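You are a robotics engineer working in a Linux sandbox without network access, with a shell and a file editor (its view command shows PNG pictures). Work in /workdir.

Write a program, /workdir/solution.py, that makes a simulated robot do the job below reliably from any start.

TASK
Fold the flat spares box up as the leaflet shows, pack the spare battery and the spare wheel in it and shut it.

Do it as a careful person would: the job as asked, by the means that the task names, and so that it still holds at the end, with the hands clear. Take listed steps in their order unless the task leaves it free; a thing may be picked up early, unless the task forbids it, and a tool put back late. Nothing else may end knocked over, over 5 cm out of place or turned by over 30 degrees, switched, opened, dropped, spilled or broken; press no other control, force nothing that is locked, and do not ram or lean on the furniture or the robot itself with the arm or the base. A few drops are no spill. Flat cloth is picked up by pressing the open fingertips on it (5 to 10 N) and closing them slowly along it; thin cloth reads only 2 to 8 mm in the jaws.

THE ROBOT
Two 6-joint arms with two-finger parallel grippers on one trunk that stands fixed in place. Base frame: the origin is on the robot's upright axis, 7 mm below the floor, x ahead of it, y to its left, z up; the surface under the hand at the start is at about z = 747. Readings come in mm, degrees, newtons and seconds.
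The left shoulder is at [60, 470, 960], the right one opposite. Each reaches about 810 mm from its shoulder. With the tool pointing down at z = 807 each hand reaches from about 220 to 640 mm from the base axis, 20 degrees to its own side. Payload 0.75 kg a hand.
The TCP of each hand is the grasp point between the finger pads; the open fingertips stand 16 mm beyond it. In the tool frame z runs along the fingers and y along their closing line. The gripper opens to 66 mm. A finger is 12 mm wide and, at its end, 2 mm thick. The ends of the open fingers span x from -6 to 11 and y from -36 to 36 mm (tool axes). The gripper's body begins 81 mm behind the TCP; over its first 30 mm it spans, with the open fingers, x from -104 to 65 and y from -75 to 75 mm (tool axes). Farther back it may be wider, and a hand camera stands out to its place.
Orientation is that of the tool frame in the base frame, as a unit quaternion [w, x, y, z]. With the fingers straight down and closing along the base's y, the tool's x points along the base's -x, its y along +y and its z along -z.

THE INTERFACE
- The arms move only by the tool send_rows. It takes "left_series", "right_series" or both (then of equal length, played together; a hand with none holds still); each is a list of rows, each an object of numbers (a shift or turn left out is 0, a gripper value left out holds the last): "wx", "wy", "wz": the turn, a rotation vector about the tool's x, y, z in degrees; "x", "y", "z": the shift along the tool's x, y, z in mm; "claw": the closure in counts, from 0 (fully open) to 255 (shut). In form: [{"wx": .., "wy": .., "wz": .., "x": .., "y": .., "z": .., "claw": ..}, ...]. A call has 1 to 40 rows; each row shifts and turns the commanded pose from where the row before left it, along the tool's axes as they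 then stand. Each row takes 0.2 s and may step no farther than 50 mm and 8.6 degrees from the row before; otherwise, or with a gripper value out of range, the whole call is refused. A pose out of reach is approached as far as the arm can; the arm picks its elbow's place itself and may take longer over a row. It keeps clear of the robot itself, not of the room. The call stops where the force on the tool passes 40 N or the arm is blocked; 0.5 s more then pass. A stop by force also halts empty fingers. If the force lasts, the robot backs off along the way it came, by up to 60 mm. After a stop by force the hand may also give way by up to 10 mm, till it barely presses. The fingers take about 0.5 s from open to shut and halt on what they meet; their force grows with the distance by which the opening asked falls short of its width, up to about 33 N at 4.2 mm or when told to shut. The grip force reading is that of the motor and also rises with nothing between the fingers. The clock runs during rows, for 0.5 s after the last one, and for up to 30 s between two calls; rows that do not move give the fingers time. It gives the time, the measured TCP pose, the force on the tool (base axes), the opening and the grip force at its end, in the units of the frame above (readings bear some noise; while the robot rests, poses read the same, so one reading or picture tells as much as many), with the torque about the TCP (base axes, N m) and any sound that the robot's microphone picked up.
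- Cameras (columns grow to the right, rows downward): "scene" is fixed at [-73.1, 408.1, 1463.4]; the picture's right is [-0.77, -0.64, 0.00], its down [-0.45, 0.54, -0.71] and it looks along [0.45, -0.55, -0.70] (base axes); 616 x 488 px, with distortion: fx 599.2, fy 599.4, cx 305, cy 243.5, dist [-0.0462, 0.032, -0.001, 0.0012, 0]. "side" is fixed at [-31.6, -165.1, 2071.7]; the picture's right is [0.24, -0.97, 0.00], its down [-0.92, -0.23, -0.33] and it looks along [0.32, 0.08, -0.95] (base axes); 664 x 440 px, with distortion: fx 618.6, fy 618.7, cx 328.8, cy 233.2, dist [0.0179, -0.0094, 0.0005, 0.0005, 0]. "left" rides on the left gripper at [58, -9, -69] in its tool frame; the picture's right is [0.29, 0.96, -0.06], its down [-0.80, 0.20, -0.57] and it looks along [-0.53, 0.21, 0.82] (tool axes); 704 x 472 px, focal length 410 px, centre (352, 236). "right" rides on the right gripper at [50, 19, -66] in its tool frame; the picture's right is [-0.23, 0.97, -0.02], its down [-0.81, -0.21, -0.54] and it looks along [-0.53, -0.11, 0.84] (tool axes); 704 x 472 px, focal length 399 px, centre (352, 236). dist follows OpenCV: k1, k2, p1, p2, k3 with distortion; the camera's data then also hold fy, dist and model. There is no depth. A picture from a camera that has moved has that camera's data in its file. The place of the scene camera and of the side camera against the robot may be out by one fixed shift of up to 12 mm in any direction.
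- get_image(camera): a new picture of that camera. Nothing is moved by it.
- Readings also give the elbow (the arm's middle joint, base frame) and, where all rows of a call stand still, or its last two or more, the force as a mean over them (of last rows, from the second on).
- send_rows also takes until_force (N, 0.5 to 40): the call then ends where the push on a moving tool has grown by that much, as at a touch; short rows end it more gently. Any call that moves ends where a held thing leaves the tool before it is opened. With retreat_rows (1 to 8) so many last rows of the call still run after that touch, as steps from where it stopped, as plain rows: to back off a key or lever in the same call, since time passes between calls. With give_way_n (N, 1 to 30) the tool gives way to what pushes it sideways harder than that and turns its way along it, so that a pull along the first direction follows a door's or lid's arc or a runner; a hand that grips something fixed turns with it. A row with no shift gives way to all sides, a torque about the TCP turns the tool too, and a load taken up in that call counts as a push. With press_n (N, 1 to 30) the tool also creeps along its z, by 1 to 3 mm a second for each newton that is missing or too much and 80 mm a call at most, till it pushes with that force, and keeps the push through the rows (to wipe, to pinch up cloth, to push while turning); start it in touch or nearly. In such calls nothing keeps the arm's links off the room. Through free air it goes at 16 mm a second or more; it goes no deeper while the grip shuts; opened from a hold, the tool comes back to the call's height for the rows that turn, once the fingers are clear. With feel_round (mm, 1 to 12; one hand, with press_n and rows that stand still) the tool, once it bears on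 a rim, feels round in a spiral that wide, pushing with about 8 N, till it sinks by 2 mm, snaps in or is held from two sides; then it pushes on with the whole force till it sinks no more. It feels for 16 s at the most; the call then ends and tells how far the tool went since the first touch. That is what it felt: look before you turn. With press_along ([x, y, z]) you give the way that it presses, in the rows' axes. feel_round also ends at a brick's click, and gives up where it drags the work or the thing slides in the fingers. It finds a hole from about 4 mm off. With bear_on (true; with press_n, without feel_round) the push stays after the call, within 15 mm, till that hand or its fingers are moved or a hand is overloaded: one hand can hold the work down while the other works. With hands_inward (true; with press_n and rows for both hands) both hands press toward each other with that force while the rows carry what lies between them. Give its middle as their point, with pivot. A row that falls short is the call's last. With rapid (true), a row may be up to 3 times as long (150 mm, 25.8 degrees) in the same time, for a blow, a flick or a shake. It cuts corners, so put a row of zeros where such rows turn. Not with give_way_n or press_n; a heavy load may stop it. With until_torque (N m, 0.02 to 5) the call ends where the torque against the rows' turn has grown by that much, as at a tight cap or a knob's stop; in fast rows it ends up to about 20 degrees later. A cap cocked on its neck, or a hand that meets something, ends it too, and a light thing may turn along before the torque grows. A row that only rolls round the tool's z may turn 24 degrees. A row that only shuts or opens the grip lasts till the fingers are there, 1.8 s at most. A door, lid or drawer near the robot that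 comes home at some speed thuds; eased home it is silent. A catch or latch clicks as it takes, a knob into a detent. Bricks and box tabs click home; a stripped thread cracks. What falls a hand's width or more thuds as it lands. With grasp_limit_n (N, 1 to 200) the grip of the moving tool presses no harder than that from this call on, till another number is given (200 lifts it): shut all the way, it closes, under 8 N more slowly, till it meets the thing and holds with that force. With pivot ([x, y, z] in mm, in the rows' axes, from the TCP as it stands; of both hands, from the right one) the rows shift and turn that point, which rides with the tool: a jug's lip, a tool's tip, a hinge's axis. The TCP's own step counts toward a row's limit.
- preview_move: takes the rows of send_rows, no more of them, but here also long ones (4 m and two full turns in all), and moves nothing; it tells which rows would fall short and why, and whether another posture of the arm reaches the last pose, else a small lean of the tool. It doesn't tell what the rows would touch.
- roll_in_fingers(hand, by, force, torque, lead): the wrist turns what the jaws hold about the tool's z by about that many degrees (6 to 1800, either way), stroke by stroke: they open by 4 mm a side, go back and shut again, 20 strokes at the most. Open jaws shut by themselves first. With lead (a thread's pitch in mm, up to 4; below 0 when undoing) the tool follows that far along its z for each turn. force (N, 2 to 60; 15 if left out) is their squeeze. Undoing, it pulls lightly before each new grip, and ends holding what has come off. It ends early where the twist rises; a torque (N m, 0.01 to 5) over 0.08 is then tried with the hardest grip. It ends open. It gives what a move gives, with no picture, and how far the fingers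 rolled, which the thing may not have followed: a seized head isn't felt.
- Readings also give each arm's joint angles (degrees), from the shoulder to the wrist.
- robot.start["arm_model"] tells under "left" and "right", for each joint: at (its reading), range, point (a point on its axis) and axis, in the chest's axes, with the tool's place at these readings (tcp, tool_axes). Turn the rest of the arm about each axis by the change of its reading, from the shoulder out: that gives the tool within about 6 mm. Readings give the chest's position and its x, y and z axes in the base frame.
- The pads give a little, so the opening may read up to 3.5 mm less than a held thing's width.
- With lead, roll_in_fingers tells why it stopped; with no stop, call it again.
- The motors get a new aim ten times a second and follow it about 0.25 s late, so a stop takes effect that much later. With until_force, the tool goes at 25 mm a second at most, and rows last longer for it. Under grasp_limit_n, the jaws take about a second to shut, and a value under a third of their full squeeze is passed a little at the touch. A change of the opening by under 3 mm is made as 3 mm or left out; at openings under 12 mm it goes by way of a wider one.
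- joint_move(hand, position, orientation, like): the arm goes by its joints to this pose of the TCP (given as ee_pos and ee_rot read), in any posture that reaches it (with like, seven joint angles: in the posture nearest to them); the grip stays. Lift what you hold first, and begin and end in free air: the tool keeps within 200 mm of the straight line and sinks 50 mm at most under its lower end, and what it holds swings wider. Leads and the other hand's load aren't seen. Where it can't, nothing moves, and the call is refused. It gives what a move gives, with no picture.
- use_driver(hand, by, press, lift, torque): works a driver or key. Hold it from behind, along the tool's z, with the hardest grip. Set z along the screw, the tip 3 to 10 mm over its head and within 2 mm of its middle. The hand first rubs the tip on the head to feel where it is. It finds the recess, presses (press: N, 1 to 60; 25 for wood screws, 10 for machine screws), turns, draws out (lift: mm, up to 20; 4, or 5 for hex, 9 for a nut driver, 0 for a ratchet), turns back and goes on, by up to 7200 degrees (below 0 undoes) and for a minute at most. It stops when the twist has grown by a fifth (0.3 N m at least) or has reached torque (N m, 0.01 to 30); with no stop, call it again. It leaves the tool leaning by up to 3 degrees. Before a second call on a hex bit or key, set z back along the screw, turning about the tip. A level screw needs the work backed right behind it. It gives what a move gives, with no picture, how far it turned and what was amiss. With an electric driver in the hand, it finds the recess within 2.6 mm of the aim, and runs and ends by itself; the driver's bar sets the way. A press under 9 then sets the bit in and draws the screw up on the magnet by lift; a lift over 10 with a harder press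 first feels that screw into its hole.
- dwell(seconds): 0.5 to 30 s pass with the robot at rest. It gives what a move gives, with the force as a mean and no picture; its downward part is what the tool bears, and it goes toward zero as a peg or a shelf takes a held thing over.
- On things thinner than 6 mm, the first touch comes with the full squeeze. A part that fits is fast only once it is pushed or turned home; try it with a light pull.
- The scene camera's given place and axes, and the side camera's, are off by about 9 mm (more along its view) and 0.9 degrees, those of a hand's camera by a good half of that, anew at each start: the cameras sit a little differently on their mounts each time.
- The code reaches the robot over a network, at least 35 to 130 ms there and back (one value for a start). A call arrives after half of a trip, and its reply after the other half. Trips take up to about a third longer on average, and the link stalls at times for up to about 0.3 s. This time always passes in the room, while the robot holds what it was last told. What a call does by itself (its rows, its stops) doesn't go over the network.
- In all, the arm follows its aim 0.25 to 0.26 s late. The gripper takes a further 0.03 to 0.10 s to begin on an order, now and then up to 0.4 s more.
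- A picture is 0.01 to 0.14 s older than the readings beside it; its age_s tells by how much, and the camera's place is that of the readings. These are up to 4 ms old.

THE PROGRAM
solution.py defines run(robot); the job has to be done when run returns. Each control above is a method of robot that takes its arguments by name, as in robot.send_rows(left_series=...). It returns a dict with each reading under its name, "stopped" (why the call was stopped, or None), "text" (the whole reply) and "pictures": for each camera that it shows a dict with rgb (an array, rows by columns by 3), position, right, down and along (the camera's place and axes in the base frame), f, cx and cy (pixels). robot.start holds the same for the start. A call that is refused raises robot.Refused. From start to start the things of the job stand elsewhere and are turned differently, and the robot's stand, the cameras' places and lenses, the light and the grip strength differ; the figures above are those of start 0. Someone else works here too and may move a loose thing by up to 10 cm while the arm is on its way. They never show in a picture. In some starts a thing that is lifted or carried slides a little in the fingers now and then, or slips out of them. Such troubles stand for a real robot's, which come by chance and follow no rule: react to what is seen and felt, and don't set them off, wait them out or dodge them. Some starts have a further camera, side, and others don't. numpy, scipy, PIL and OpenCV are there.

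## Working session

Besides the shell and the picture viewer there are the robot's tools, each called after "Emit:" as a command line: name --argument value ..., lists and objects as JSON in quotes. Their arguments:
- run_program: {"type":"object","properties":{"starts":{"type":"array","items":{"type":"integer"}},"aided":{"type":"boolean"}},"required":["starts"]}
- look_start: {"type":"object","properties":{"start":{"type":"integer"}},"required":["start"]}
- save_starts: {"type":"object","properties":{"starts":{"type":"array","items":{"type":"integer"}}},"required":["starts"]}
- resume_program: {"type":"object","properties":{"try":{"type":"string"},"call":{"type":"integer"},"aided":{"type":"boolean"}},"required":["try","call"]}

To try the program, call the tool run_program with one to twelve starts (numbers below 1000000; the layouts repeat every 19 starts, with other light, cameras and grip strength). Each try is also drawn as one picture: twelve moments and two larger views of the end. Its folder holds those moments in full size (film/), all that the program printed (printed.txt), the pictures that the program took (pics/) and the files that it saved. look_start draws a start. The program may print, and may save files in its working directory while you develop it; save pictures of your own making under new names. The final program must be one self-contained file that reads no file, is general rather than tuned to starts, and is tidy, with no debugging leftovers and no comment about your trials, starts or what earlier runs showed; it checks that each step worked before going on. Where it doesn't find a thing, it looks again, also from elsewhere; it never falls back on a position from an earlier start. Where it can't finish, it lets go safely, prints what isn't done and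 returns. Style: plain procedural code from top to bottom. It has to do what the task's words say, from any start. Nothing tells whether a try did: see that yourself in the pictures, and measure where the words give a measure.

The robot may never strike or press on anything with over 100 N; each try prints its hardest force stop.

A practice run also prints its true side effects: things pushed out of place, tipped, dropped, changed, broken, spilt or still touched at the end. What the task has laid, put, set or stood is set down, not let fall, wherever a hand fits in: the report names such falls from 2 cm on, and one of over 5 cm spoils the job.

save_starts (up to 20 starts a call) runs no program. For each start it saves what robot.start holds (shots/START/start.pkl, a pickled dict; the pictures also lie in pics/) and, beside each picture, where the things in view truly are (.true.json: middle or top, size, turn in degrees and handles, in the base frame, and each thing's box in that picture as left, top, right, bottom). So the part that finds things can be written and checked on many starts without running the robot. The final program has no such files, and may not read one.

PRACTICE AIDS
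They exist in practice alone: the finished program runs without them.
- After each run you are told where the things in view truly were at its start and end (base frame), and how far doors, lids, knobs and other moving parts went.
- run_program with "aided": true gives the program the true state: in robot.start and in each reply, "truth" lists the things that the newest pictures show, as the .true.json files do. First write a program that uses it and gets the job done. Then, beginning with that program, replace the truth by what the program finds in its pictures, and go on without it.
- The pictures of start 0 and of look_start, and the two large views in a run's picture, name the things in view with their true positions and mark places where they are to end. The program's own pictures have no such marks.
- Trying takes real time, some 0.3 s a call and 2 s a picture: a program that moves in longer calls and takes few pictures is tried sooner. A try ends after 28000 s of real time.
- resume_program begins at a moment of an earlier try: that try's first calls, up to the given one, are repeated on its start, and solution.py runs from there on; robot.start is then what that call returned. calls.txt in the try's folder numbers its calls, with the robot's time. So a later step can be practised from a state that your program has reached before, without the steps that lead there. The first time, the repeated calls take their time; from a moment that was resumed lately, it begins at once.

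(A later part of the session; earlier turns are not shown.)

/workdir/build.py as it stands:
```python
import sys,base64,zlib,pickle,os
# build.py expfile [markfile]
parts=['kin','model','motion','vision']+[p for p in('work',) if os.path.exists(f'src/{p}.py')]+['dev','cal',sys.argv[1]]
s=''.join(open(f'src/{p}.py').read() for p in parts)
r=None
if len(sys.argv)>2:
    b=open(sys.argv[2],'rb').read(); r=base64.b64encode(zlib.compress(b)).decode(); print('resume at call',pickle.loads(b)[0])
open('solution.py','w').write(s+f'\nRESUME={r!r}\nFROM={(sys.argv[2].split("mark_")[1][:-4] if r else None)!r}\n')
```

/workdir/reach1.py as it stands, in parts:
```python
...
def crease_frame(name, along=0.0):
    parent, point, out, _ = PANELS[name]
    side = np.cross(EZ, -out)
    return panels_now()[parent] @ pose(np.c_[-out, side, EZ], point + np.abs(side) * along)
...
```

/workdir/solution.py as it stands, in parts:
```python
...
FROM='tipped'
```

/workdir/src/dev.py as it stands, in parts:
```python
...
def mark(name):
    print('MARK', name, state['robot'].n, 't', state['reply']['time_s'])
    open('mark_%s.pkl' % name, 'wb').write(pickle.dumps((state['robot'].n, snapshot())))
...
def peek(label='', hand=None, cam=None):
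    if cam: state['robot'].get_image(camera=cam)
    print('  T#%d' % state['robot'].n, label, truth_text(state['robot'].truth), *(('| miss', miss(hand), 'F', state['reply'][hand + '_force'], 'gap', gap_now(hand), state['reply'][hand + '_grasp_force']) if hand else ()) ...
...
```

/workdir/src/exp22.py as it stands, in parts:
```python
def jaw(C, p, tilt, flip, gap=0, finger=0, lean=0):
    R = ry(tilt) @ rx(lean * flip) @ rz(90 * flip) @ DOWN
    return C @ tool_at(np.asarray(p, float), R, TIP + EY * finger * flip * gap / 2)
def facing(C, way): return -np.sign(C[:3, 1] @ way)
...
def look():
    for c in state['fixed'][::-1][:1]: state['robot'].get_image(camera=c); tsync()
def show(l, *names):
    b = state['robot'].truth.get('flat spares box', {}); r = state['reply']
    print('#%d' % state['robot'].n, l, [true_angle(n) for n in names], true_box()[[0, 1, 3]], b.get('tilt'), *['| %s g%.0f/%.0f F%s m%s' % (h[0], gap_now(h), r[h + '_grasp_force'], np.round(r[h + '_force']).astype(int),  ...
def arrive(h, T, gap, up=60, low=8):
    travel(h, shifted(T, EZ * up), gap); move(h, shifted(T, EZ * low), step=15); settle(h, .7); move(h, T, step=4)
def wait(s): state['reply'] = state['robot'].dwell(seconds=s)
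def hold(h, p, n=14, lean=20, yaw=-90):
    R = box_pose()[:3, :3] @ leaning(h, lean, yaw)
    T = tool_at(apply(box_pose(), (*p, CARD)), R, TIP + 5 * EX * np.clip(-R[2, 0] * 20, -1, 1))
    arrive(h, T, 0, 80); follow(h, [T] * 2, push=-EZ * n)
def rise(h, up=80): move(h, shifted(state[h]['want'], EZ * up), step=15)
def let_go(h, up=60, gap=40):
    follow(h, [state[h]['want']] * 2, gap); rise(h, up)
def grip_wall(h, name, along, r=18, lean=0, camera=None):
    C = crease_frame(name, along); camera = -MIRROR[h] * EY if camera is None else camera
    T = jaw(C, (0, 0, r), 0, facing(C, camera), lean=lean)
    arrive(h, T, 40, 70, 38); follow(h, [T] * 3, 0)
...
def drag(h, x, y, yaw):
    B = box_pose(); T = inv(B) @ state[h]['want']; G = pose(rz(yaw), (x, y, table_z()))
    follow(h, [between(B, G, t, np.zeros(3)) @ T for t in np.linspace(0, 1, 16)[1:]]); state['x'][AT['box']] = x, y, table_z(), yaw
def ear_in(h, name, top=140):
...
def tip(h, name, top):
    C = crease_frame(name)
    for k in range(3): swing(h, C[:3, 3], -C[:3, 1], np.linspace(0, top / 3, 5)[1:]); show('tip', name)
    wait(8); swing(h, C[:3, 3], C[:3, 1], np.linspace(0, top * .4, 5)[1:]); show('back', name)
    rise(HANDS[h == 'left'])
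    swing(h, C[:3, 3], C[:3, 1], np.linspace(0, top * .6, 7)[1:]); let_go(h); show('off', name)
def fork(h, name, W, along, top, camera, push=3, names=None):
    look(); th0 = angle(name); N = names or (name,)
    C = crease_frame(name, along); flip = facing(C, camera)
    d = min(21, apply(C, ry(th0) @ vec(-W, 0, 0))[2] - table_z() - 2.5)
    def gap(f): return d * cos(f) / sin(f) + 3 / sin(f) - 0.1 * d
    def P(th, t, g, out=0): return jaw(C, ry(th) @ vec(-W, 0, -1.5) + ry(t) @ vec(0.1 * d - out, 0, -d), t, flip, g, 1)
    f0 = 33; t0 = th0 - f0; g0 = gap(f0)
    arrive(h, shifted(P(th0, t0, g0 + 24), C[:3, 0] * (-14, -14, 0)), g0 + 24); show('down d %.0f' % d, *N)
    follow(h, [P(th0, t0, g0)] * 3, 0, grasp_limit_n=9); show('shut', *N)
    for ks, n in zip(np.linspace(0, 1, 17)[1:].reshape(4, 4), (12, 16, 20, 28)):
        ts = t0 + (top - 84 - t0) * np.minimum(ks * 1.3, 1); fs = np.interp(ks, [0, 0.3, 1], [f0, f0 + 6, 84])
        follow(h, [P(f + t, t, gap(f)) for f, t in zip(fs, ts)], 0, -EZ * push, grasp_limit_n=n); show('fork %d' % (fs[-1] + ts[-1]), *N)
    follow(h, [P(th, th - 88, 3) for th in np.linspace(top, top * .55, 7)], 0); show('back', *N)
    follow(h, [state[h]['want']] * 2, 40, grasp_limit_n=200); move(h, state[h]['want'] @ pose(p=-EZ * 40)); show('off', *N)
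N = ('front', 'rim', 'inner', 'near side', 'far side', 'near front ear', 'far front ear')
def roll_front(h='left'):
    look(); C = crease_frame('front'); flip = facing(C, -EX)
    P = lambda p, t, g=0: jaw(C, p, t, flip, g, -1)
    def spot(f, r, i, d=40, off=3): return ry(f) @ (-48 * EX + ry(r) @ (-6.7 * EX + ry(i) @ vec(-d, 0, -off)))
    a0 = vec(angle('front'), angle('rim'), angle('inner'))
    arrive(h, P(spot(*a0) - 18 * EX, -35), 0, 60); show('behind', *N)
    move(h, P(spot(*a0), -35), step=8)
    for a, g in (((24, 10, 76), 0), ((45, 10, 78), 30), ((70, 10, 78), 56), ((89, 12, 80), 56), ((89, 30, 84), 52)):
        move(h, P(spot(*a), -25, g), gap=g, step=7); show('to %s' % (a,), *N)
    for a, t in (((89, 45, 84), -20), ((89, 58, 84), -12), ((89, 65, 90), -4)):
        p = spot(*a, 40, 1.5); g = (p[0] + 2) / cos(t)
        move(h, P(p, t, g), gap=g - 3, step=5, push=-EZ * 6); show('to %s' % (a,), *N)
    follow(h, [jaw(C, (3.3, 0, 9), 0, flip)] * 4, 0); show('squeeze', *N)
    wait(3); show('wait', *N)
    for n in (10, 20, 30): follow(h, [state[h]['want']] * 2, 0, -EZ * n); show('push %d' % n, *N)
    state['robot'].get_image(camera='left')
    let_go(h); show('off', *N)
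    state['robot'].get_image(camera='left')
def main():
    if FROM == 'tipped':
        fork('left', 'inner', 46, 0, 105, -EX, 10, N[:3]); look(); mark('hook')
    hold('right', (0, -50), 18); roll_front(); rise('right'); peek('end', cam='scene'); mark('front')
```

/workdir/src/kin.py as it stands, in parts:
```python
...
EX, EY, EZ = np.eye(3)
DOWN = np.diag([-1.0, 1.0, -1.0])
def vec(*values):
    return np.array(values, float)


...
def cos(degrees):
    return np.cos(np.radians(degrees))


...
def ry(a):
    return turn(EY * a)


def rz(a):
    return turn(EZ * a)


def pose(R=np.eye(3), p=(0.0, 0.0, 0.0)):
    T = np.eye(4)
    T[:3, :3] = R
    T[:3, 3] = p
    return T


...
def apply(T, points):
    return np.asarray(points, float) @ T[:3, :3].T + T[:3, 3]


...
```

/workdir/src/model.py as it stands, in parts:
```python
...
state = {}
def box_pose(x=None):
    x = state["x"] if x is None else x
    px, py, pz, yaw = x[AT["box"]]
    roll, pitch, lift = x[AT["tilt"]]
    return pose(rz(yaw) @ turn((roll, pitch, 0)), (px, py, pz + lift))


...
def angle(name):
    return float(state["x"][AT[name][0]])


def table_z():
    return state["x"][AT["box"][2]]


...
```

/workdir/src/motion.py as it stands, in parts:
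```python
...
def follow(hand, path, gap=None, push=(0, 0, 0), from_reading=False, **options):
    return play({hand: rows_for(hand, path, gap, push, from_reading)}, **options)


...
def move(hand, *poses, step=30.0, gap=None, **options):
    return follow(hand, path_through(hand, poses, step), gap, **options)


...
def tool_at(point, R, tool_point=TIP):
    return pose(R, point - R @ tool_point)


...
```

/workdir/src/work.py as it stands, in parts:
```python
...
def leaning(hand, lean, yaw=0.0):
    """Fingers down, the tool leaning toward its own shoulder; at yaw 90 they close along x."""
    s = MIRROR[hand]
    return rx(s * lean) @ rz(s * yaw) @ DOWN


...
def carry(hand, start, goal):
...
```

Emit:
resume_program --try "039_start10" --call 285 --aided true

```text
start 10: the program ran to its end; ended at 649 s after 50 calls; force stops 1, the hardest at 50 N; side effects: none; picture: runs/042_start10/film.png
truly, at the start (base frame, mm): flat spares box middle [390.0, -187.0, 735.0], turned 179.0 degrees; spare battery middle [449.0, 105.0, 743.0], turned -31.0 degrees; flat spares box inside top [390.0, -189.0, 737.0], turned 179.0 degrees; spare wheel middle [343.0, 54.0, 743.0], turned -85.0 degrees; flat spares box right side middle [274.0, -185.0, 735.0], turned to 0.0 degrees (shut 90.0, open 0.0); flat spares box right front ear middle [276.0, -63.0, 735.0], turned to -0.0 degrees (shut 90.0, open 0.0); flat spares box front wall middle [392.0, -66.0, 735.0], turned to -0.0 degrees (shut 90.0, open 0.0); flat spares box wall top middle [392.0, -39.0, 735.0], turned to -0.0 degrees (shut 90.0, open 0.0); flat spares box right back ear middle [272.0, -305.0, 735.0], turned to 0.0 degrees (shut 90.0, open 0.0); flat spares box back wall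 middle [388.0, -308.0, 735.0], turned to -0.0 degrees (shut 90.0, open 0.0); flat spares box inner wall middle [392.0, -12.0, 735.0], turned to 0.0 degrees (shut 90.0, open 0.0); flat spares box left side middle [505.0, -189.0, 735.0], turned to 0.0 degrees (shut 90.0, open 0.0); flat spares box left front ear middle [507.0, -66.0, 735.0], turned to -0.0 degrees (shut 90.0, open 0.0); flat spares box left back ear middle [503.0, -309.0, 735.0], turned to 0.0 degrees (shut 90.0, open 0.0); flat spares box right lid wing middle [280.0, -425.0, 735.0], turned to 0.0 degrees (shut 90.0, open 0.0); flat spares box lid middle [386.0, -423.0, 735.0], turned to 0.0 degrees (shut 90.0, open 0.0)
truly, at the end (base frame, mm): flat spares box middle [342.0, 12.0, 736.0], turned 179.0 degrees; spare battery middle [443.0, 281.0, 743.0], turned 0.0 degrees; flat spares box inside top [342.0, 10.0, 737.0], turned 179.0 degrees; spare wheel middle [329.0, 282.0, 743.0], turned -84.0 degrees; flat spares box inner wall middle [345.0, 164.0, 765.0], turned to 80.0 degrees (shut 90.0, open 0.0); flat spares box front wall middle [344.0, 133.0, 738.0], turned to 6.5 degrees (shut 90.0, open 0.0); flat spares box left front ear middle [413.0, 109.0, 766.0], turned to 80.1 degrees (shut 90.0, open 0.0); flat spares box right front ear middle [277.0, 111.0, 764.0], turned to 81.5 degrees (shut 90.0, open 0.0); flat spares box wall top middle [345.0, 160.0, 741.0], turned to 1.3 degrees (shut 90.0, open 0.0); flat spares box back wall middle [339.0, -109.0, 736.0], turned to 0.0 degrees (shut 90.0, open 0.0); flat spares box right side middle [246.0, 14.0, 759.0], turned to 81.1 degrees (shut 90.0, open 0.0); flat spares box left side middle [439.0, 10.0, 759.0], turned to 75.7 degrees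 (shut 90.0, open 0.0); flat spares box left back ear middle [432.0, -110.0, 760.0], turned to 9.3 degrees (shut 90.0, open 0.0); flat spares box right back ear middle [247.0, -106.0, 760.0], turned to 7.5 degrees (shut 90.0, open 0.0); flat spares box lid middle [337.0, -224.0, 736.0], turned to -0.0 degrees (shut 90.0, open 0.0); flat spares box left lid wing middle [442.0, -230.0, 736.0], turned to 0.5 degrees (shut 90.0, open 0.0)
truly, parts that move: flat spares box right side turns from 90 (shut) to 0 (open) degrees: 0 at the start, 0 to 81.3 on the way, 81.1 at the end; flat spares box right front ear turns from 90 (shut) to 0 (open) degrees: -0 at the start, -0 to 83.6 on the way, 81.5 at the end; flat spares box front wall turns from 90 (shut) to 0 (open) degrees: -0 at the start, -0 to 19.5 on the way, 6.5 at the end; flat spares box wall top turns from 90 (shut) to 0 (open) degrees: -0 at the start, -0 to 13.5 on the way, 1.3 at the end; flat spares box right back ear turns from 90 (shut) to 0 (open) degrees: 0 at the start, 0 to 7.5 on the way, 7.5 at the end; flat spares box back wall turns from 90 (shut) to 0 (open) degrees: -0 at the start, -0.5 to 0.2 on the way, 0 at the end; flat spares box inner wall turns from 90 (shut) to 0 (open) degrees: 0 at the start, 0 to 154.5 on the way, 80 at the end; flat spares box left side turns from 90 (shut) to 0 (open) degrees: 0 at the start, 0 to 75.7 on the way, 75.7 at the end
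```

```bash
cd /workdir && R=$(ls -d runs/* | tail -1); cat $R/out.txt
```

```text
#290 down d 21 [11.9, 0.5, 0.7] [345.2  13.   -0.6] 0 | l g59/0 F[-4  4  7] m[-1  0 -1] | r g40/0 F[-2 -2 -6] m[-1 -1 -1]
#291 shut [9.5, 1.2, 2.0] [345.4  12.6  -0.3] 0 | l g35/2 F[-5  6  5] m[ 0  1 -1] | r g40/0 F[-1  0 -6] m[-1 -1 -1]
#292 fork 23 [3.1, 12.8, 22.5] [344.8  14.    0.6] 0 | l g26/10 F[-5  4  7] m[-3  3 -5] | r g40/0 F[-1 -1 -7] m[-1 -1 -1]
#293 fork 54 [3.0, 13.5, 53.7] [344.4  15.4   0.3] 0 | l g16/10 F[-5  7  5] m[-3  2 -6] | r g40/0 F[-2 -2 -6] m[-1 -1 -1]
#294 fork 87 [5.5, 11.2, 98.7] [343.2  24.   -0.6] 0 | l g4/7 F[-7 12  5] m[-2  4 -9] | r g40/0 F[-1 -1 -6] m[-1 -1 -1]
#295 fork 105 [5.5, 10.7, 106.3] [343.2  16.2  -0.6] 0 | l g3/5 F[-7 12  6] m[-1  4 -8] | r g40/0 F[-1 -2 -6] m[-1 -1 -1]
#296 back [12.2, 2.0, 57.5] [341.8  11.8  -1.2] 0 | l g3/5 F[ 7 -7 -6] m[ 0 -2  0] | r g40/0 F[ 0 -3 -6] m[-1 -1 -1]
#298 off [10.2, 1.3, 54.1] [341.8  11.8  -1.2] 0 | l g40/0 F[ 8 -7 -5] m[ 0 -3  0] | r g40/0 F[-2 -2 -7] m[-1 -1 -1]
MARK hook 299 t 601.3
#315 behind [10.2, 1.3, 54.1, 81.1, 75.7, 81.1, 79.6] [341.8  11.8  -1.2] 0 | l g0/16 F[-2  1  4] m[ 0  0 -1] | r g0/17 F[-3 -4 19] m[1 2 1]
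#317 to (24, 10, 76) [19.5, 5.3, 82.2, 81.1, 75.7, 81.1, 79.6] [341.8  11.8  -1.2] 0 | l g0/16 F[-7  7  2] m[ 1  3 -1] | r g0/16 F[-4 -4 19] m[1 2 1]
#318 to (45, 10, 78) [14.4, 5.4, 85.5, 81.1, 75.7, 81.1, 79.6] [341.8  11.8  -1.2] 0 | l g30/1 F[-6  7  3] m[ 1  3 -1] | r g0/17 F[-4 -3 19] m[1 2 1]
#319 to (70, 10, 78) [10.6, 7.2, 102.6, 81.1, 75.7, 81.1, 79.6] [341.8  11.8  -1.2] 0 | l g56/1 F[-6  8  5] m[1 3 0] | r g0/16 F[-4 -4 19] m[1 2 1]
#320 to (89, 12, 80) [15.7, 9.2, 135.0, 81.1, 75.7, 82.5, 82.5] [341.8  11.8  -1.2] 0 | l g57/1 F[-6 10  5] m[ 0  3 -1] | r g0/16 F[-3 -4 19] m[1 2 0]
#321 to (89, 30, 84) [11.1, 9.0, 154.5, 81.1, 75.7, 83.6, 83.3] [341.8  11.8  -1.2] 0 | l g52/1 F[-5  7  6] m[0 2 0] | r g0/17 F[-4 -4 18] m[1 2 0]
#322 to (89, 45, 84) [0.3, 5.5, 146.8, 81.1, 75.7, 81.6, 80.2] [341.8  11.8  -1.2] 0 | l g37/0 F[-4  5  5] m[-1  3 -2] | r g0/18 F[-4 -2 19] m[1 2 0]
#323 to (89, 58, 84) [0.7, 5.0, 144.4, 81.1, 75.7, 81.6, 80.2] [341.8  11.8  -1.2] 0 | l g31/0 F[-6  6  5] m[-2  3 -3] | r g0/16 F[-4 -3 18] m[1 2 0]
#324 to (89, 65, 90) [6.4, 1.5, 80.4, 81.1, 75.7, 81.6, 80.2] [341.8  11.8  -1.2] 0 | l g23/0 F[-7  8  2] m[-3  5 -8] | r g0/17 F[-4 -3 20] m[1 2 0]
#325 squeeze [6.4, 1.5, 80.3, 81.1, 75.7, 81.6, 80.2] [341.8  11.8  -1.2] 0 | l g0/16 F[-5  9  2] m[-1  1 -2] | r g0/17 F[-4 -4 19] m[1 2 0]
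#326 wait [6.4, 1.5, 80.3, 81.1, 75.7, 81.6, 80.2] [341.8  11.8  -1.2] 0 | l g0/16 F[-5  9  2] m[-1  1 -2] | r g0/16 F[-3 -4 19] m[1 2 0]
#327 push 10 [6.4, 1.5, 80.3, 81.1, 75.7, 81.6, 80.2] [341.8  11.8  -1.2] 0 | l g0/17 F[-1  0  6] m[-3  4 -7] | r g0/16 F[-4 -3 19] m[1 2 0]
#328 push 20 [6.4, 1.5, 80.3, 81.1, 75.7, 81.6, 80.2] [341.8  11.8  -1.2] 0 | l g0/17 F[ 1 -2 16] m[-3  4 -7] | r g0/16 F[-3 -2 18] m[1 2 0]
#329 push 30 [6.4, 1.5, 80.3, 81.1, 75.7, 81.6, 80.2] [341.8  11.8  -1.2] 0 | l g0/17 F[ 3 -4 21] m[-3  4 -7] | r g0/16 F[-3 -2 17] m[1 2 0]
   #331 stopped in row 2 (left hand): the force on the tool passed its limit at 50 N (the readings
#332 off [6.5, 1.3, 80.0, 81.1, 75.7, 81.5, 80.1] [341.8  12.2  -1.2] 0 | l g41/0 F[ 0  0 -6] m[ 2 -5  7] | r g0/16 F[1 1 0] m[0 0 0]
  T#335 end box [342.0, 12.0, 736.0] -1.0 tilt 0 inner 80.0, front 6.5, far front ear 80.1, near front ear 81.5, rim 1.3, near side 81.1, far side 75.7, far back ear 9.3, near back ear 7.5
MARK front 335 t 649.0
```

```bash
cd /workdir && python3 - <<'E'
s=open('src/exp22.py').read()
s=s.replace('''    follow(h, [P(th, th - 88, 3) for th in np.linspace(top, top * .55, 7)], 0); show('back', *N)
    follow(h, [state[h]['want']] * 2, 40, grasp_limit_n=200); move(h, state[h]['want'] @ pose(p=-EZ * 40)); show('off', *N)
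''','''def spot(f, r, i, d=40, off=3, y=0): return ry(f) @ (-48 * EX + ry(r) @ (-6.7 * EX + ry(i) @ vec(-d, y, -off)))
def lift_front(h, along):
    C = crease_frame('front', along); flip = facing(C, -EX)
    P = lambda f, phi: jaw(C, spot(f, 5, phi - f - 5, 25, 0), phi - 88, flip)
    for a in ((30, 118), (50, 120), (70, 120), (88, 120)): move(h, P(*a), step=6); show('lift %s' % (a,), *N)
    wait(3)
    move(h, P(70, 112), P(52, 98), step=8); show('back', *N)
    follow(h, [state[h]['want']] * 2, 30, grasp_limit_n=200); move(h, state[h]['want'] @ pose(p=-EZ * 40)); show('off', *N)
''')
a=s.index('def roll_front')
s=s[:a]+'''def roll_front(h='left'):
    look(); C = crease_frame('front'); flip = facing(C, -EX)
    P = lambda p, t, g=0: jaw(C, p, t, flip, g, -1)
    a0 = vec(angle('front'), angle('rim'), angle('inner'))
    arrive(h, P(spot(*a0) - 15 * EX, -25, 56), 56, 35); show('behind', *N)
    move(h, P(spot(*a0), -25, 56), step=8)
    for a, g in (((70, 6, 60), 56), ((88, 12, 78), 50), ((89, 30, 80), 49)):
        move(h, P(spot(*a), -25, g), gap=g, step=7); show('to %s' % (a,), *N)
    for a, t in (((89, 45, 82), -20), ((89, 58, 84), -12), ((89, 65, 90), -4)):
        p = spot(*a, 40, 1.5); g = (p[0] + 2) / cos(t)
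        move(h, P(p, t, g), gap=g - 3, step=5, push=-EZ * 5); show('to %s' % (a,), *N)
    follow(h, [jaw(C, (3.3, 0, 9), 0, flip)] * 4, 0); show('squeeze', *N)
    wait(3); show('wait', *N)
    for n in (10, 20, 30): follow(h, [state[h]['want']] * 2, 0, -EZ * n); show('push %d' % n, *N)
    state['robot'].get_image(camera='left')
    follow(h, [state[h]['want']] * 2, 30, -EZ * 10); show('open', *N); rise(h, 60); show('off', *N)
    state['robot'].get_image(camera='left')
def main():
    if FROM == 'tipped':
        fork('left', 'inner', 46, 30, 92, -EX, 6, N[:3]); look(); hold('right', (-45, -40), 18, 30); lift_front('left', 30); mark('hook')
    roll_front(); rise('right'); peek('end', cam='scene'); mark('front')
'''
open('src/exp22.py','w').write(s)
E
python3 build.py exp22 runs/039_start10/mark_tipped.pkl
```

```text
resume at call 285
```

Emit:
resume_program --try "039_start10" --call 285 --aided true

```text
start 10: the program ran to its end; ended at 661 s after 55 calls; force stops 3, the hardest at 43 N; side effects: none; picture: runs/043_start10/film.png
truly, at the start (base frame, mm): flat spares box middle [390.0, -187.0, 735.0], turned 179.0 degrees; spare battery middle [449.0, 105.0, 743.0], turned -31.0 degrees; flat spares box inside top [390.0, -189.0, 737.0], turned 179.0 degrees; spare wheel middle [343.0, 54.0, 743.0], turned -85.0 degrees; flat spares box right side middle [274.0, -185.0, 735.0], turned to 0.0 degrees (shut 90.0, open 0.0); flat spares box right front ear middle [276.0, -63.0, 735.0], turned to -0.0 degrees (shut 90.0, open 0.0); flat spares box front wall middle [392.0, -66.0, 735.0], turned to -0.0 degrees (shut 90.0, open 0.0); flat spares box wall top middle [392.0, -39.0, 735.0], turned to -0.0 degrees (shut 90.0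, open 0.0); flat spares box right back ear middle [272.0, -305.0, 735.0], turned to 0.0 degrees (shut 90.0, open 0.0); flat spares box back wall middle [388.0, -308.0, 735.0], turned to -0.0 degrees (shut 90.0, open 0.0); flat spares box inner wall middle [392.0, -12.0, 735.0], turned to 0.0 degrees (shut 90.0, open 0.0); flat spares box left side middle [505.0, -189.0, 735.0], turned to 0.0 degrees (shut 90.0, open 0.0); flat spares box left front ear middle [507.0, -66.0, 735.0], turned to -0.0 degrees (shut 90.0, open 0.0); flat spares box left back ear middle [503.0, -309.0, 735.0], turned to 0.0 degrees (shut 90.0, open 0.0); flat spares box right lid wing middle [280.0, -425.0, 735.0], turned to 0.0 degrees (shut 90.0, open 0.0); flat spares box lid middle [386.0, -423.0, 735.0], turned to 0.0 degrees (shut 90.0, open 0.0)
truly, at the end (base frame, mm): flat spares box middle [344.0, -15.0, 736.0], turned 178.0 degrees; spare battery middle [443.0, 281.0, 743.0], turned 0.0 degrees; flat spares box inside top [344.0, -17.0, 737.0], turned 178.0 degrees; spare wheel middle [329.0, 282.0, 743.0], turned -84.0 degrees; flat spares box inner wall middle [347.0, 104.0, 800.0], turned to 64.2 degrees (shut 90.0, open 0.0); flat spares box right side middle [249.0, -12.0, 759.0], turned to 81.2 degrees (shut 90.0, open 0.0); flat spares box wall top middle [347.0, 113.0, 776.0], turned to 1.3 degrees (shut 90.0, open 0.0); flat spares box front wall middle [347.0, 96.0, 755.0], turned to 52.2 degrees (shut 90.0, open 0.0); flat spares box left front ear middle [415.0, 81.0, 765.0], turned to 80.2 degrees (shut 90.0, open 0.0); flat spares box right front ear middle [280.0, 84.0, 764.0], turned to 81.6 degrees (shut 90.0, open 0.0); flat spares box right back ear middle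 [249.0, -132.0, 760.0], turned to 7.5 degrees (shut 90.0, open 0.0); flat spares box back wall middle [340.0, -136.0, 735.0], turned to -0.0 degrees (shut 90.0, open 0.0); flat spares box left side middle [440.0, -18.0, 759.0], turned to 77.7 degrees (shut 90.0, open 0.0); flat spares box left back ear middle [433.0, -137.0, 760.0], turned to 9.3 degrees (shut 90.0, open 0.0); flat spares box lid middle [337.0, -251.0, 735.0], turned to 0.0 degrees (shut 90.0, open 0.0); flat spares box right lid wing middle [231.0, -251.0, 736.0], turned to 0.4 degrees (shut 90.0, open 0.0)
truly, parts that move: flat spares box right side turns from 90 (shut) to 0 (open) degrees: 0 at the start, 0 to 82.7 on the way, 81.2 at the end; flat spares box right front ear turns from 90 (shut) to 0 (open) degrees: -0 at the start, -0 to 107.7 on the way, 81.6 at the end; flat spares box front wall turns from 90 (shut) to 0 (open) degrees: -0 at the start, -0 to 93.6 on the way, 52.2 at the end; flat spares box wall top turns from 90 (shut) to 0 (open) degrees: -0 at the start, -0 to 14 on the way, 1.3 at the end; flat spares box right back ear turns from 90 (shut) to 0 (open) degrees: 0 at the start, 0 to 7.5 on the way, 7.5 at the end; flat spares box back wall turns from 90 (shut) to 0 (open) degrees: -0 at the start, -0.2 to -0 on the way, -0 at the end; flat spares box inner wall turns from 90 (shut) to 0 (open) degrees: 0 at the start, 0 to 113 on the way, 64.2 at the end; flat spares box left side turns from 90 (shut) to 0 (open) degrees: 0 at the start, 0 to 82.6 on the way, 77.7 at the end
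```

```bash
cd /workdir && R=$(ls -d runs/* | tail -1); cat $R/out.txt
```

```text
#292 down d 21 [11.9, 0.5, 0.7] [345.2  13.   -0.6] 0 | l g59/0 F[0 1 3] m[-1  1  1] | r g40/0 F[-1 -1 -6] m[-1 -1 -1]
#293 shut [11.4, 1.1, 1.7] [345.2  11.8  -0.6] 0 | l g37/2 F[-2  3  4] m[0 0 0] | r g40/0 F[-2 -1 -7] m[-1 -1 -1]
#294 fork 18 [5.5, 12.9, 17.6] [343.8  12.4  -0.5] 0 | l g26/10 F[-7  3  5] m[-2  1 -2] | r g40/0 F[-1 -1 -6] m[-1 -1 -1]
#295 fork 45 [5.6, 14.0, 44.6] [342.   15.   -1.2] 0 | l g15/10 F[-7  6  6] m[-1  0 -2] | r g40/0 F[-1 -1 -7] m[-1 -1 -1]
#296 fork 74 [8.7, 12.5, 76.5] [341.4  21.4  -1.5] 0 | l g6/2 F[-6 11  6] m[-2  3 -4] | r g40/0 F[ 0 -2 -6] m[-1 -1 -1]
#297 fork 92 [10.0, 10.9, 79.2] [340.8  13.   -1.2] 0 | l g5/2 F[-6 12  4] m[-3  4 -4] | r g40/0 F[-1 -1 -6] m[-1 -1 -1]
#307 lift (30, 118) [31.9, 8.8, 77.6, 81.1, 75.7, 81.2, 79.6] [340.4  12.6  -0.9] 0 | l g2/21 F[-7 11  1] m[ 0  1 -3] | r g0/16 F[ 0  0 19] m[0 1 1]
#308 lift (50, 120) [52.2, 6.5, 62.4, 81.1, 75.7, 81.2, 79.6] [340.4  12.6  -0.9] 0 | l g2/21 F[-9 14 -1] m[ 0  0 -3] | r g0/16 F[ 1  0 19] m[0 1 1]
#309 lift (70, 120) [68.8, 3.8, 49.4, 79.7, 74.7, 84.5, 82.6] [340.4  12.6  -0.9] 0 | l g2/21 F[-10  17  -1] m[ 0  3 -5] | r g0/17 F[ 0 -1 18] m[0 1 1]
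#310 lift (88, 120) [86.2, 0.9, 35.7, 79.3, 74.6, 88.7, 88.4] [340.4  12.6  -0.9] 0 | l g2/21 F[-12  21  -2] m[ 0  4 -5] | r g0/16 F[ 1 -1 19] m[0 1 1]
#312 back [55.3, 0.9, 42.9, 79.3, 74.6, 81.6, 80.2] [339.8  13.2  -0.6] 0 | l g2/21 F[ 11 -12  -8] m[-2 -1 -3] | r g0/16 F[ 0  1 19] m[0 1 1]
#314 off [46.6, 0.9, 42.9, 79.3, 74.6, 81.6, 80.2] [339.6  13.2  -0.8] 0 | l g30/0 F[ 0  0 -6] m[-1  1 -1] | r g0/17 F[ 1  0 19] m[-1  1  1]
MARK hook 314 t 627.5
#322 behind [46.6, 0.9, 42.9, 79.3, 74.5, 81.6, 80.2] [339.6  13.2  -0.8] 0 | l g56/0 F[ 2 -1  5] m[-1  1 -1] | r g0/16 F[ 0  0 19] m[-1  1  1]
#324 to (70, 6, 60) [75.2, 2.8, 52.5, 78.3, 74.3, 85.7, 84.7] [339.6  13.2  -0.8] 0 | l g56/0 F[-7  6  2] m[ 1  3 -1] | r g0/17 F[ 0  0 17] m[0 1 1]
#325 to (88, 12, 78) [93.2, 8.6, 68.9, 78.1, 75.8, 105.4, 102.2] [339.6  13.2  -0.8] 0 | l g49/0 F[-6 13  9] m[2 2 3] | r g0/16 F[ 0 -1 19] m[0 1 1]
#326 to (89, 30, 80) [93.6, 12.0, 70.8, 78.1, 76.9, 107.7, 104.1] [339.8  12.8  -0.6] 0 | l g49/0 F[-12  19  24] m[ 5 -1 14] | r g0/17 F[-2  0 20] m[0 1 1]
   #327 stopped in row 3 (left hand): the force on the tool passed its limit at 40 N (the readings
#327 to (89, 45, 82) [92.5, 8.9, 79.2, 78.2, 78.2, 101.5, 101.7] [340.4  12.4  -0.9] 0 | l g46/4 F[ 3 -3  2] m[0 0 0] | r g0/16 F[-3 -5  6] m[0 0 0]
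#328 to (89, 58, 84) [92.5, 11.2, 80.9, 79.2, 79.2, 102.4, 102.4] [342.8   3.6  -1.1] 0 | l g32/4 F[-13  18  32] m[  9 -11  32] | r g0/17 F[-3 -4  2] m[0 0 0]
   #329 stopped in row 3 (left hand): the force on the tool passed its limit at 43 N (the readings
#329 to (89, 65, 90) [89.6, 11.0, 85.3, 80.0, 79.9, 95.1, 98.6] [343.2  -0.8  -1.2] 0 | l g32/1 F[ 6 -7  0] m[0 0 0] | r g0/16 F[-2  0  1] m[0 0 0]
#330 squeeze [89.6, 6.1, 100.9, 80.2, 80.2, 89.5, 89.5] [343.6  -4.6  -1.5] 0 | l g18/21 F[-7  3 27] m[ 11 -22  42] | r g0/16 F[0 0 0] m[0 0 0]
#331 wait [89.8, 5.7, 109.6, 81.7, 81.7, 89.6, 89.6] [343.6  -4.6  -1.5] 0 | l g15/20 F[-7  4 27] m[ 11 -21  40] | r g0/17 F[0 2 0] m[0 0 0]
#332 push 10 [89.8, 5.6, 111.1, 81.9, 81.9, 89.6, 89.6] [343.6  -4.6  -1.5] 0 | l g15/21 F[-7  4 36] m[ 11 -21  40] | r g0/16 F[-1  1  0] m[0 0 0]
   #333 stopped in row 2 (left hand): the force on the tool passed its limit at 42 N (the readings
#333 push 20 [88.7, 7.5, 106.4, 82.0, 82.0, 89.4, 89.4] [343.6  -4.6  -1.5] 0 | l g18/6 F[0 0 1] m[0 0 0] | r g0/16 F[0 1 0] m[0 0 0]
#334 push 30 [89.8, 7.2, 112.8, 82.4, 82.3, 89.6, 89.6] [343.6  -5.4  -1.5] 0 | l g13/21 F[ 7 -8 26] m[0 1 0] | r g0/16 F[-1  1  0] m[0 0 0]
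#336 open [90.5, 9.7, 110.3, 82.7, 82.6, 90.8, 90.8] [343.   -5.6  -1.4] 0 | l g30/0 F[-4  7  4] m[-2  3 -4] | r g0/16 F[0 1 0] m[0 0 0]
#337 off [52.3, 1.3, 64.2, 81.2, 77.7, 81.6, 80.3] [343.8 -14.6  -1.7] 0 | l g30/0 F[ 0  0 -6] m[ 2 -2  7] | r g0/16 F[-1  1  0] m[0 0 0]
  T#340 end box [344.0, -15.0, 736.0] -2.0 tilt 0 inner 64.2, near side 81.2, rim 1.3, front 52.2, far front ear 80.2, near front ear 81.6, near back ear 7.5, far side 77.7, far back ear 9.3
MARK front 340 t 660.6
```

```bash
cd /workdir && cut -c1-150 runs/036_start10/out.txt; sed -n '/def bend/,$p' src/exp20.py; grep -v '^   ' runs/037_start10/out.txt | cut -c1-150 | tail -42
```

```text
#107 down d 19 ang 24.6 A [0.3 5.8] B [-46.9  -0.7] g 47.6 0.6 [-6. -8.  7.] [ 388.8 -163.    -0.6] 2
#108 shut ang 28.9 A [-5.3  4.6] B [-36.5   0.2] g 31.6 7.9 [-4. -5.  5.] [ 387.4 -162.8   -0.8] 0
#109 fork 47 ang 50.8 A [-5.3  9.6] B [-32.6  14.5] g 27.8 8.0 [-5. -7.  4.] [ 386.8 -163.4   -0.5] 0
#110 fork 79 ang 84.6 A [ 0.2 20.1] B [-13.7  27.6] g 15.8 8.0 [-7. -7.  4.] [ 386.8 -164.    -0.6] 0
#111 fork 114 ang 132.2 A [17.  21.3] B [15.4 22.9] g 2.3 20.9 [-11.  -8.   4.] [ 383.4 -165.4   -0.3] 1
#112 fork 132 ang 134.8 A [17.3 17. ] B [15.7 18.7] g 2.3 21.1 [-12.  -8.   5.] [ 391.4 -164.     0.2] 0
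#113 back ang 88.7 A [ 1.3 27.2] B [-0.7 27.2] g 2.0 21.6 [ 7.  9. -4.] [ 389.6 -165.4   -0.9] 1
#115 off ang 73.6 A [19.  77.1] B [-21.  77.] g 40.0 0.2 [-2. -2. -6.] [ 389.6 -165.4   -0.9] 0
#122 down a 43 ang 73.6 A [43.   1.6] B [-22.4   1.5] g 65.4 0.1 [ 2.  5. 22.] [ 389.6 -165.4   -0.9] 0
#123 near ang 73.5 A [42.8  1.6] B [-10.    1.6] g 52.8 0.0 [-9. -7. 19.] [ 387.2 -165.2   -0.6] 0
#124 tilt 88 ang 90.0 A [42.6  2.3] B [-5.2 13.1] g 49.0 0.2 [-8. -5. 17.] [ 387.2 -165.2   -0.6] 0
#125 tilt 104 ang 107.2 A [42.3  3.3] B [ 4. 22.] g 42.7 0.0 [-8. -5. 16.] [ 387.2 -165.2   -0.6] 0
#126 tilt 119 ang 122.2 A [42.6  2.9] B [14.  26.1] g 36.8 0.0 [-9. -7. 17.] [ 387.4 -165.2   -0.8] 0
#127 tilt 135 ang 137.0 A [41.5  3.6] B [24.4 25.5] g 27.8 0.0 [-15.  -8.  18.] [ 387.6 -165.2   -0.8] 0
#128 close 22 ang 143.8 A [38.3  4.5] B [26.3 20.2] g 19.8 9.0 [-0. -0. 17.] [ 390.8 -165.4   -1.1] 0
#129 close 16 ang 147.4 A [36.3  6.5] B [27.4 18.4] g 14.9 10.5 [-18. -12.  24.] [ 391.8 -164.8   -1.2] 0
   #130 stopped in row 2 (right hand): the force on the tool passed its limit at 40 N (the reading
#130 close 8 ang 144.6 A [33.   9.4] B [25.4 19.7] g 12.8 2.6 [4. 3. 2.] [ 394.4 -163.6   -1.5] 0
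#131 open ang 83.9 A [36.6  4. ] B [-4.9 55.1] g 65.8 0.1 [12.  9. -5.] [ 400.2 -164.8   -1.8] 0
#132 off ang 83.9 A [34.8 81. ] B [-31.1  80.4] g 65.9 0.2 [ 6.  8. -3.] [ 400.2 -164.8   -1.8] 0
#138 down d 19 ang 24.3 A [0.9 6. ] B [-45.5  -0.6] g 46.9 0.1 [4. 3. 3.] [ 400.2 -164.8   -1.8] 0
#139 shut ang 25.6 A [-8.2  5.1] B [-40.1   0.8] g 32.2 7.0 [-3. -1.  5.] [ 399.8 -164.8   -1.8] 0
#140 fork 47 ang 48.7 A [-8.7 11.1] B [-34.9  15.7] g 26.6 7.3 [-12.  -9.  -3.] [ 397.8 -165.2   -1.8] 0
#141 fork 79 ang 81.5 A [-3.2 22.4] B [-16.8  29.6] g 15.4 10.3 [-6. -5. -4.] [ 397.6 -165.4   -2.1] 0
#142 fork 114 ang 131.6 A [18.5 23.9] B [16.8 25.7] g 2.5 20.7 [-3. -2.  4.] [ 406.4 -166.2   -2.6] 1
#143 fork 132 ang 134.7 A [19.1 20.6] B [17.6 22.3] g 2.3 21.0 [-4. -2.  4.] [ 398.4 -165.    -3.2] 0
#144 back ang 89.8 A [ 0.4 30.7] B [-1.6 30.7] g 2.0 21.4 [11.  8.  1.] [ 399.2 -166.    -1.8] 1
#146 off ang 72.2 A [18.6 81.1] B [-21.4  81.2] g 40.0 0.2 [-4. -4. -5.] [ 399.  -165.6   -1.7] 0
#152 down a 43 ang 72.1 A [42.5  1.9] B [-23.1   2.3] g 65.6 0.0 [-4. -3. 16.] [ 399.  -165.6   -1.7] 0
#153 near ang 73.5 A [42.5  2. ] B [-11.5   1.9] g 54.0 0.2 [-14. -10.   3.] [ 397.8 -166.8   -1.8] 0
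#154 tilt 87 ang 90.3 A [42.4  2.1] B [-6.6 13.1] g 50.2 0.0 [-12.  -8.   4.] [ 397.  -167.    -1.8] 0
#155 tilt 103 ang 106.8 A [42.7  3.2] B [ 2.7 22.5] g 44.4 0.5 [-8. -7.  5.] [ 396.6 -167.2   -2. ] 0
   #156 stopped in row 3 (right hand): the force on the tool passed its limit at 40 N (the reading
#156 tilt 119 ang 122.2 A [39.6  3. ] B [11.7 25.4] g 35.8 0.1 [ 0. -2.  3.] [ 396.  -167.4   -2. ] 0
#157 tilt 135 ang 120.7 A [23.2  4.2] B [ 5.  26.7] g 28.9 0.0 [-4. -2.  9.] [ 381.  -166.6   -2.3] 0
   #158 stopped in row 2 (right hand): the held thing left the tool; the commanded pose is now the
#158 close 22 ang 134.7 A [21.3  5.1] B [11.8 17.2] g 15.4 2.3 [-0.  2.  2.] [ 380.6 -166.6   -2.1] 0
#159 close 16 ang 136.6 A [20.2  6.3] B [12.5 16.1] g 12.5 4.6 [-6. -4. 10.] [ 380.2 -166.6   -2.3] 0
#160 close 8 ang 138.4 A [12.3  8.6] B [ 9.5 12.2] g 4.6 6.4 [-5. -1. 13.] [ 373.6 -167.8   -0.9] 0
#161 open ang 79.1 A [16.   3.9] B [-24.8  55.2] g 65.6 0.0 [ 3.  3. -2.] [ 367.8 -165.2   -0.6] 0
#162 off ang 79.1 A [10.8 79.6] B [-55.2  80.7] g 66.0 0.0 [11.  9. -0.] [ 367.8 -165.2   -0.6] 0
  T#163 end box [368.0, -165.0, 736.0] -1.0 tilt 0 far side 79.1, far back ear 7.1, near side 83.5, near front ear -9.4, near back ear -3.0
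MARK sides 163 t 252.2
def bend(h, name, W, along, plan, d=24):
    look(); th0 = angle(name)
    C = crease_frame(name, along); flip = facing(C, -EY)
    P = lambda th: jaw(C, ry(th) @ vec(d - W, 0, 0), th - 90, flip, 0, 0)
    arrive(h, P(90), 45, 50); follow(h, [P(90)] * 3, 0)
    cur = 90
    for th, wait in plan:
        follow(h, [P(t) for t in np.linspace(cur, th, 8)[1:]], 0, -EZ * 3); cur = th
        if wait: state['reply'] = state['robot'].dwell(seconds=wait)
        print('   at', th, wait, true_angle(name), state['reply'][h + '_torque'])
    follow(h, [P(t) for t in np.linspace(cur, 90, 8)[1:]], 0)
    follow(h, [P(90)] * 2, 45); move(h, shifted(state[h]['want'], EZ * 50)); show(h, name, flip, 'off')
def main():
    h = 'right'
    for side in ('near', 'far'):
        fork(h, side + ' side', 48, 0)
    mark('forked')
    bend(h, 'near side', 48, 0, [(138, 30)])
    bend(h, 'far side', 48, 0, [(138, 0)])
    bend(h, 'near side', 48, 0, [(138, 30)])
    bend(h, 'far side', 48, 0, [(138, 0), (90, 0), (138, 0), (90, 0), (138, 0)])
    peek('end', cam='scene')
    state['reply'] = state['robot'].dwell(seconds=30); state['reply'] = state['robot'].dwell(seconds=30)
    peek('end', cam='scene'); mark('sides')
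#115 off ang 73.7 A [20.2 77.2] B [-19.8  77.2] g 40.0 0.2 [-1. -1. -5.] [ 388.6 -166.4   -0.9] 0
#131 off ang 70.6 A [19.6 76.2] B [-20.4  76.3] g 40.0 0.1 [ 1.  2. -6.] [ 389.6 -169.4   -0.3] 0
MARK forked 131 t 209.6
#142 off ang 81.1 A [23.3 72.5] B [-21.2  72.3] g 44.5 0.0 [-1. -1. -6.] [ 389.8 -169.8   -0.6] 0
#155 off ang 73.4 A [20.  72.4] B [-25.4  72.7] g 45.4 0.1 [ 2.  1. -5.] [ 388.8 -169.2   -0.6] 0
#169 off ang 81.1 A [22.8 72.3] B [-22.6  72.3] g 45.4 0.1 [-1. -2. -6.] [ 388.6 -170.8   -0.8] 0
#184 off ang 77.6 A [25.1 72.1] B [-20.1  72.2] g 45.2 0.1 [ 2.  0. -5.] [ 388.2 -174.4   -0.5] 0
  T#185 end box [388.0, -174.0, 736.0] 0.0 tilt 0 far side 77.6, far front ear -1.3, far back ear 9.1, near side 80.8, near back ear 7.3
  T#188 end box [388.0, -174.0, 736.0] 0.0 tilt 0 far side 77.6, far front ear -1.3, far back ear 9.1, near side 80.8, near back ear 7.3
MARK sides 188 t 402.6
```

```bash
cd /workdir && python3 - <<'E'
s=open('src/exp22.py').read()
a=s.index('def main')
s=s[:a]+'''def flatten(h, name, along, W, top, secs):
    C = crease_frame(name, along); R = box_pose()[:3, :3] @ leaning(h, 15, -90)
    P = lambda th: tool_at(apply(C, ry(th) @ vec(10 - W, 0, -3)), R)
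    arrive(h, P(angle(name) - 25), 0, 60)
    follow(h, [P(t) for t in np.linspace(angle(name) - 25, 135, 9)]); show('135', name)
    for t, n in ((145, 6), (152, 9), (top, 12)):
        follow(h, [P(t)] * 2, push=-EZ * n); show(str(t), name, name[:-4] + 'front ear', name[:-4] + 'back ear')
    wait(secs); show('held', name)
    follow(h, [P(t) for t in np.linspace(top, 65, 9)]); rise(h, 50); show('off', name, name[:-4] + 'front ear', name[:-4] + 'back ear')
def main():
    if FROM == 'sides':
        state['robot'].get_image(camera='scene'); T = dict(state['robot'].truth)
        for name, x in (('spare wheel', 330), ('spare battery', 440)):
            t = T[name]
            R = rz((t['yaw'] + 90) % 180 - 90 if 'batt' in name else 0) @ DOWN
            carry('left', tool_at(vec(*t['centre'][:2], table_z() + 4), R), tool_at(vec(x, 280, table_z() + 4), DOWN))
        look(); grip_wall('right', 'near side', -40); drag('right', 345, 10, 0); let_go('right'); look(); mark('moved')
    if FROM in ('sides', 'moved'):
        hold('left', (0, 50), 14)
        flatten('right', 'near side', -50, 48, 158, 6); flatten('right', 'far side', -50, 48, 158, 6); rise('left'); look(); mark('flat')
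    if FROM in ('sides', 'moved', 'flat'):
        hold('right', (0, -60), 10)
        ear_in('left', 'near front ear'); ear_in('left', 'far front ear'); rise('right')
        look(); grip_wall('right', 'near side', -65, lean=10); hold('left', (0, 115), 12, 30, 90); tip('right', 'front', 28)
        look(); mark('tipped')
    if FROM != 'hook':
        fork('left', 'inner', 46, 30, 92, -EX, 6, N[:3]); look(); hold('right', (-45, -40), 18, 30); lift_front('left', 30); mark('hook')
    roll_front(); rise('right'); peek('end', cam='scene'); mark('front')
'''
open('src/exp22.py','w').write(s)
E
python3 build.py exp22 runs/037_start10/mark_sides.pkl
```

```text
resume at call 188
```

Emit:
resume_program --try "037_start10" --call 188 --aided true

```text
start 10: the program ran to its end; ended at 731 s after 187 calls; force stops 0; side effects: pit box front is still touched; pit box inner is still touched; picture: runs/044_start10/film.png
truly, at the start (base frame, mm): flat spares box middle [390.0, -187.0, 735.0], turned 179.0 degrees; spare battery middle [449.0, 105.0, 743.0], turned -31.0 degrees; flat spares box inside top [390.0, -189.0, 737.0], turned 179.0 degrees; spare wheel middle [343.0, 54.0, 743.0], turned -85.0 degrees; flat spares box right side middle [274.0, -185.0, 735.0], turned to 0.0 degrees (shut 90.0, open 0.0); flat spares box right front ear middle [276.0, -63.0, 735.0], turned to -0.0 degrees (shut 90.0, open 0.0); flat spares box front wall middle [392.0, -66.0, 735.0], turned to -0.0 degrees (shut 90.0, open 0.0); flat spares box wall top middle [392.0, -39.0, 735.0], turned to -0.0 degrees (shut 90.0, open 0.0); flat spares box right back ear middle [272.0, -305.0, 735.0], turned to 0.0 degrees (shut 90.0, open 0.0); flat spares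 box back wall middle [388.0, -308.0, 735.0], turned to -0.0 degrees (shut 90.0, open 0.0); flat spares box inner wall middle [392.0, -12.0, 735.0], turned to 0.0 degrees (shut 90.0, open 0.0); flat spares box left side middle [505.0, -189.0, 735.0], turned to 0.0 degrees (shut 90.0, open 0.0); flat spares box left front ear middle [507.0, -66.0, 735.0], turned to -0.0 degrees (shut 90.0, open 0.0); flat spares box left back ear middle [503.0, -309.0, 735.0], turned to 0.0 degrees (shut 90.0, open 0.0); flat spares box right lid wing middle [280.0, -425.0, 735.0], turned to 0.0 degrees (shut 90.0, open 0.0); flat spares box lid middle [386.0, -423.0, 735.0], turned to 0.0 degrees (shut 90.0, open 0.0)
truly, at the end (base frame, mm): flat spares box middle [345.0, 28.0, 796.0], turned -179.0 degrees; spare battery middle [440.0, 283.0, 743.0], turned 2.0 degrees; flat spares box inside top [345.0, 26.0, 797.0], turned -179.0 degrees; spare wheel middle [330.0, 282.0, 743.0], turned -85.0 degrees; flat spares box front wall middle [342.0, 121.0, 834.0], turned to 87.2 degrees (shut 90.0, open 0.0); flat spares box inner wall middle [342.0, 104.0, 842.0], turned to 111.6 degrees (shut 90.0, open 0.0); flat spares box wall top middle [342.0, 117.0, 861.0], turned to 36.1 degrees (shut 90.0, open 0.0); flat spares box right front ear middle [281.0, 116.0, 831.0], turned to 89.5 degrees (shut 90.0, open 0.0); flat spares box left front ear middle [405.0, 119.0, 835.0], turned to 89.4 degrees (shut 90.0, open 0.0); flat spares box right side middle [254.0, 23.0, 819.0], turned to 91.9 degrees (shut 90.0, open 0.0); flat spares box right back ear middle [242.0, -92.0, 802.0], turned to -32.7 degrees (shut 90.0, open 0.0); flat spares box back wall middle [348.0, -91.0, 778.0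], turned to -1.2 degrees (shut 90.0, open 0.0); flat spares box left side middle [436.0, 27.0, 822.0], turned to 89.0 degrees (shut 90.0, open 0.0); flat spares box left back ear middle [455.0, -87.0, 805.0], turned to -34.8 degrees (shut 90.0, open 0.0); flat spares box lid middle [351.0, -205.0, 759.0], turned to -0.3 degrees (shut 90.0, open 0.0); flat spares box right lid wing middle [245.0, -211.0, 757.0], turned to 0.8 degrees (shut 90.0, open 0.0)
truly, parts that move: flat spares box right side turns from 90 (shut) to 0 (open) degrees: 0 at the start, 0 to 156.3 on the way, 91.9 at the end; flat spares box right front ear turns from 90 (shut) to 0 (open) degrees: -0 at the start, -63.7 to 140.1 on the way, 89.5 at the end; flat spares box front wall turns from 90 (shut) to 0 (open) degrees: -0 at the start, -0 to 90.6 on the way, 87.2 at the end; flat spares box wall top turns from 90 (shut) to 0 (open) degrees: -0 at the start, -0 to 60.1 on the way, 36.1 at the end; flat spares box right back ear turns from 90 (shut) to 0 (open) degrees: 0 at the start, -63.7 to 7.4 on the way, -32.7 at the end; flat spares box back wall turns from 90 (shut) to 0 (open) degrees: -0 at the start, -2.3 to 8.4 on the way, -1.2 at the end; flat spares box inner wall turns from 90 (shut) to 0 (open) degrees: 0 at the start, 0 to 127.4 on the way, 111.6 at the end; flat spares box left side turns from 90 (shut) to 0 (open) degrees: 0 at the start, 0 to 158.8 on the way, 89 at the end
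```

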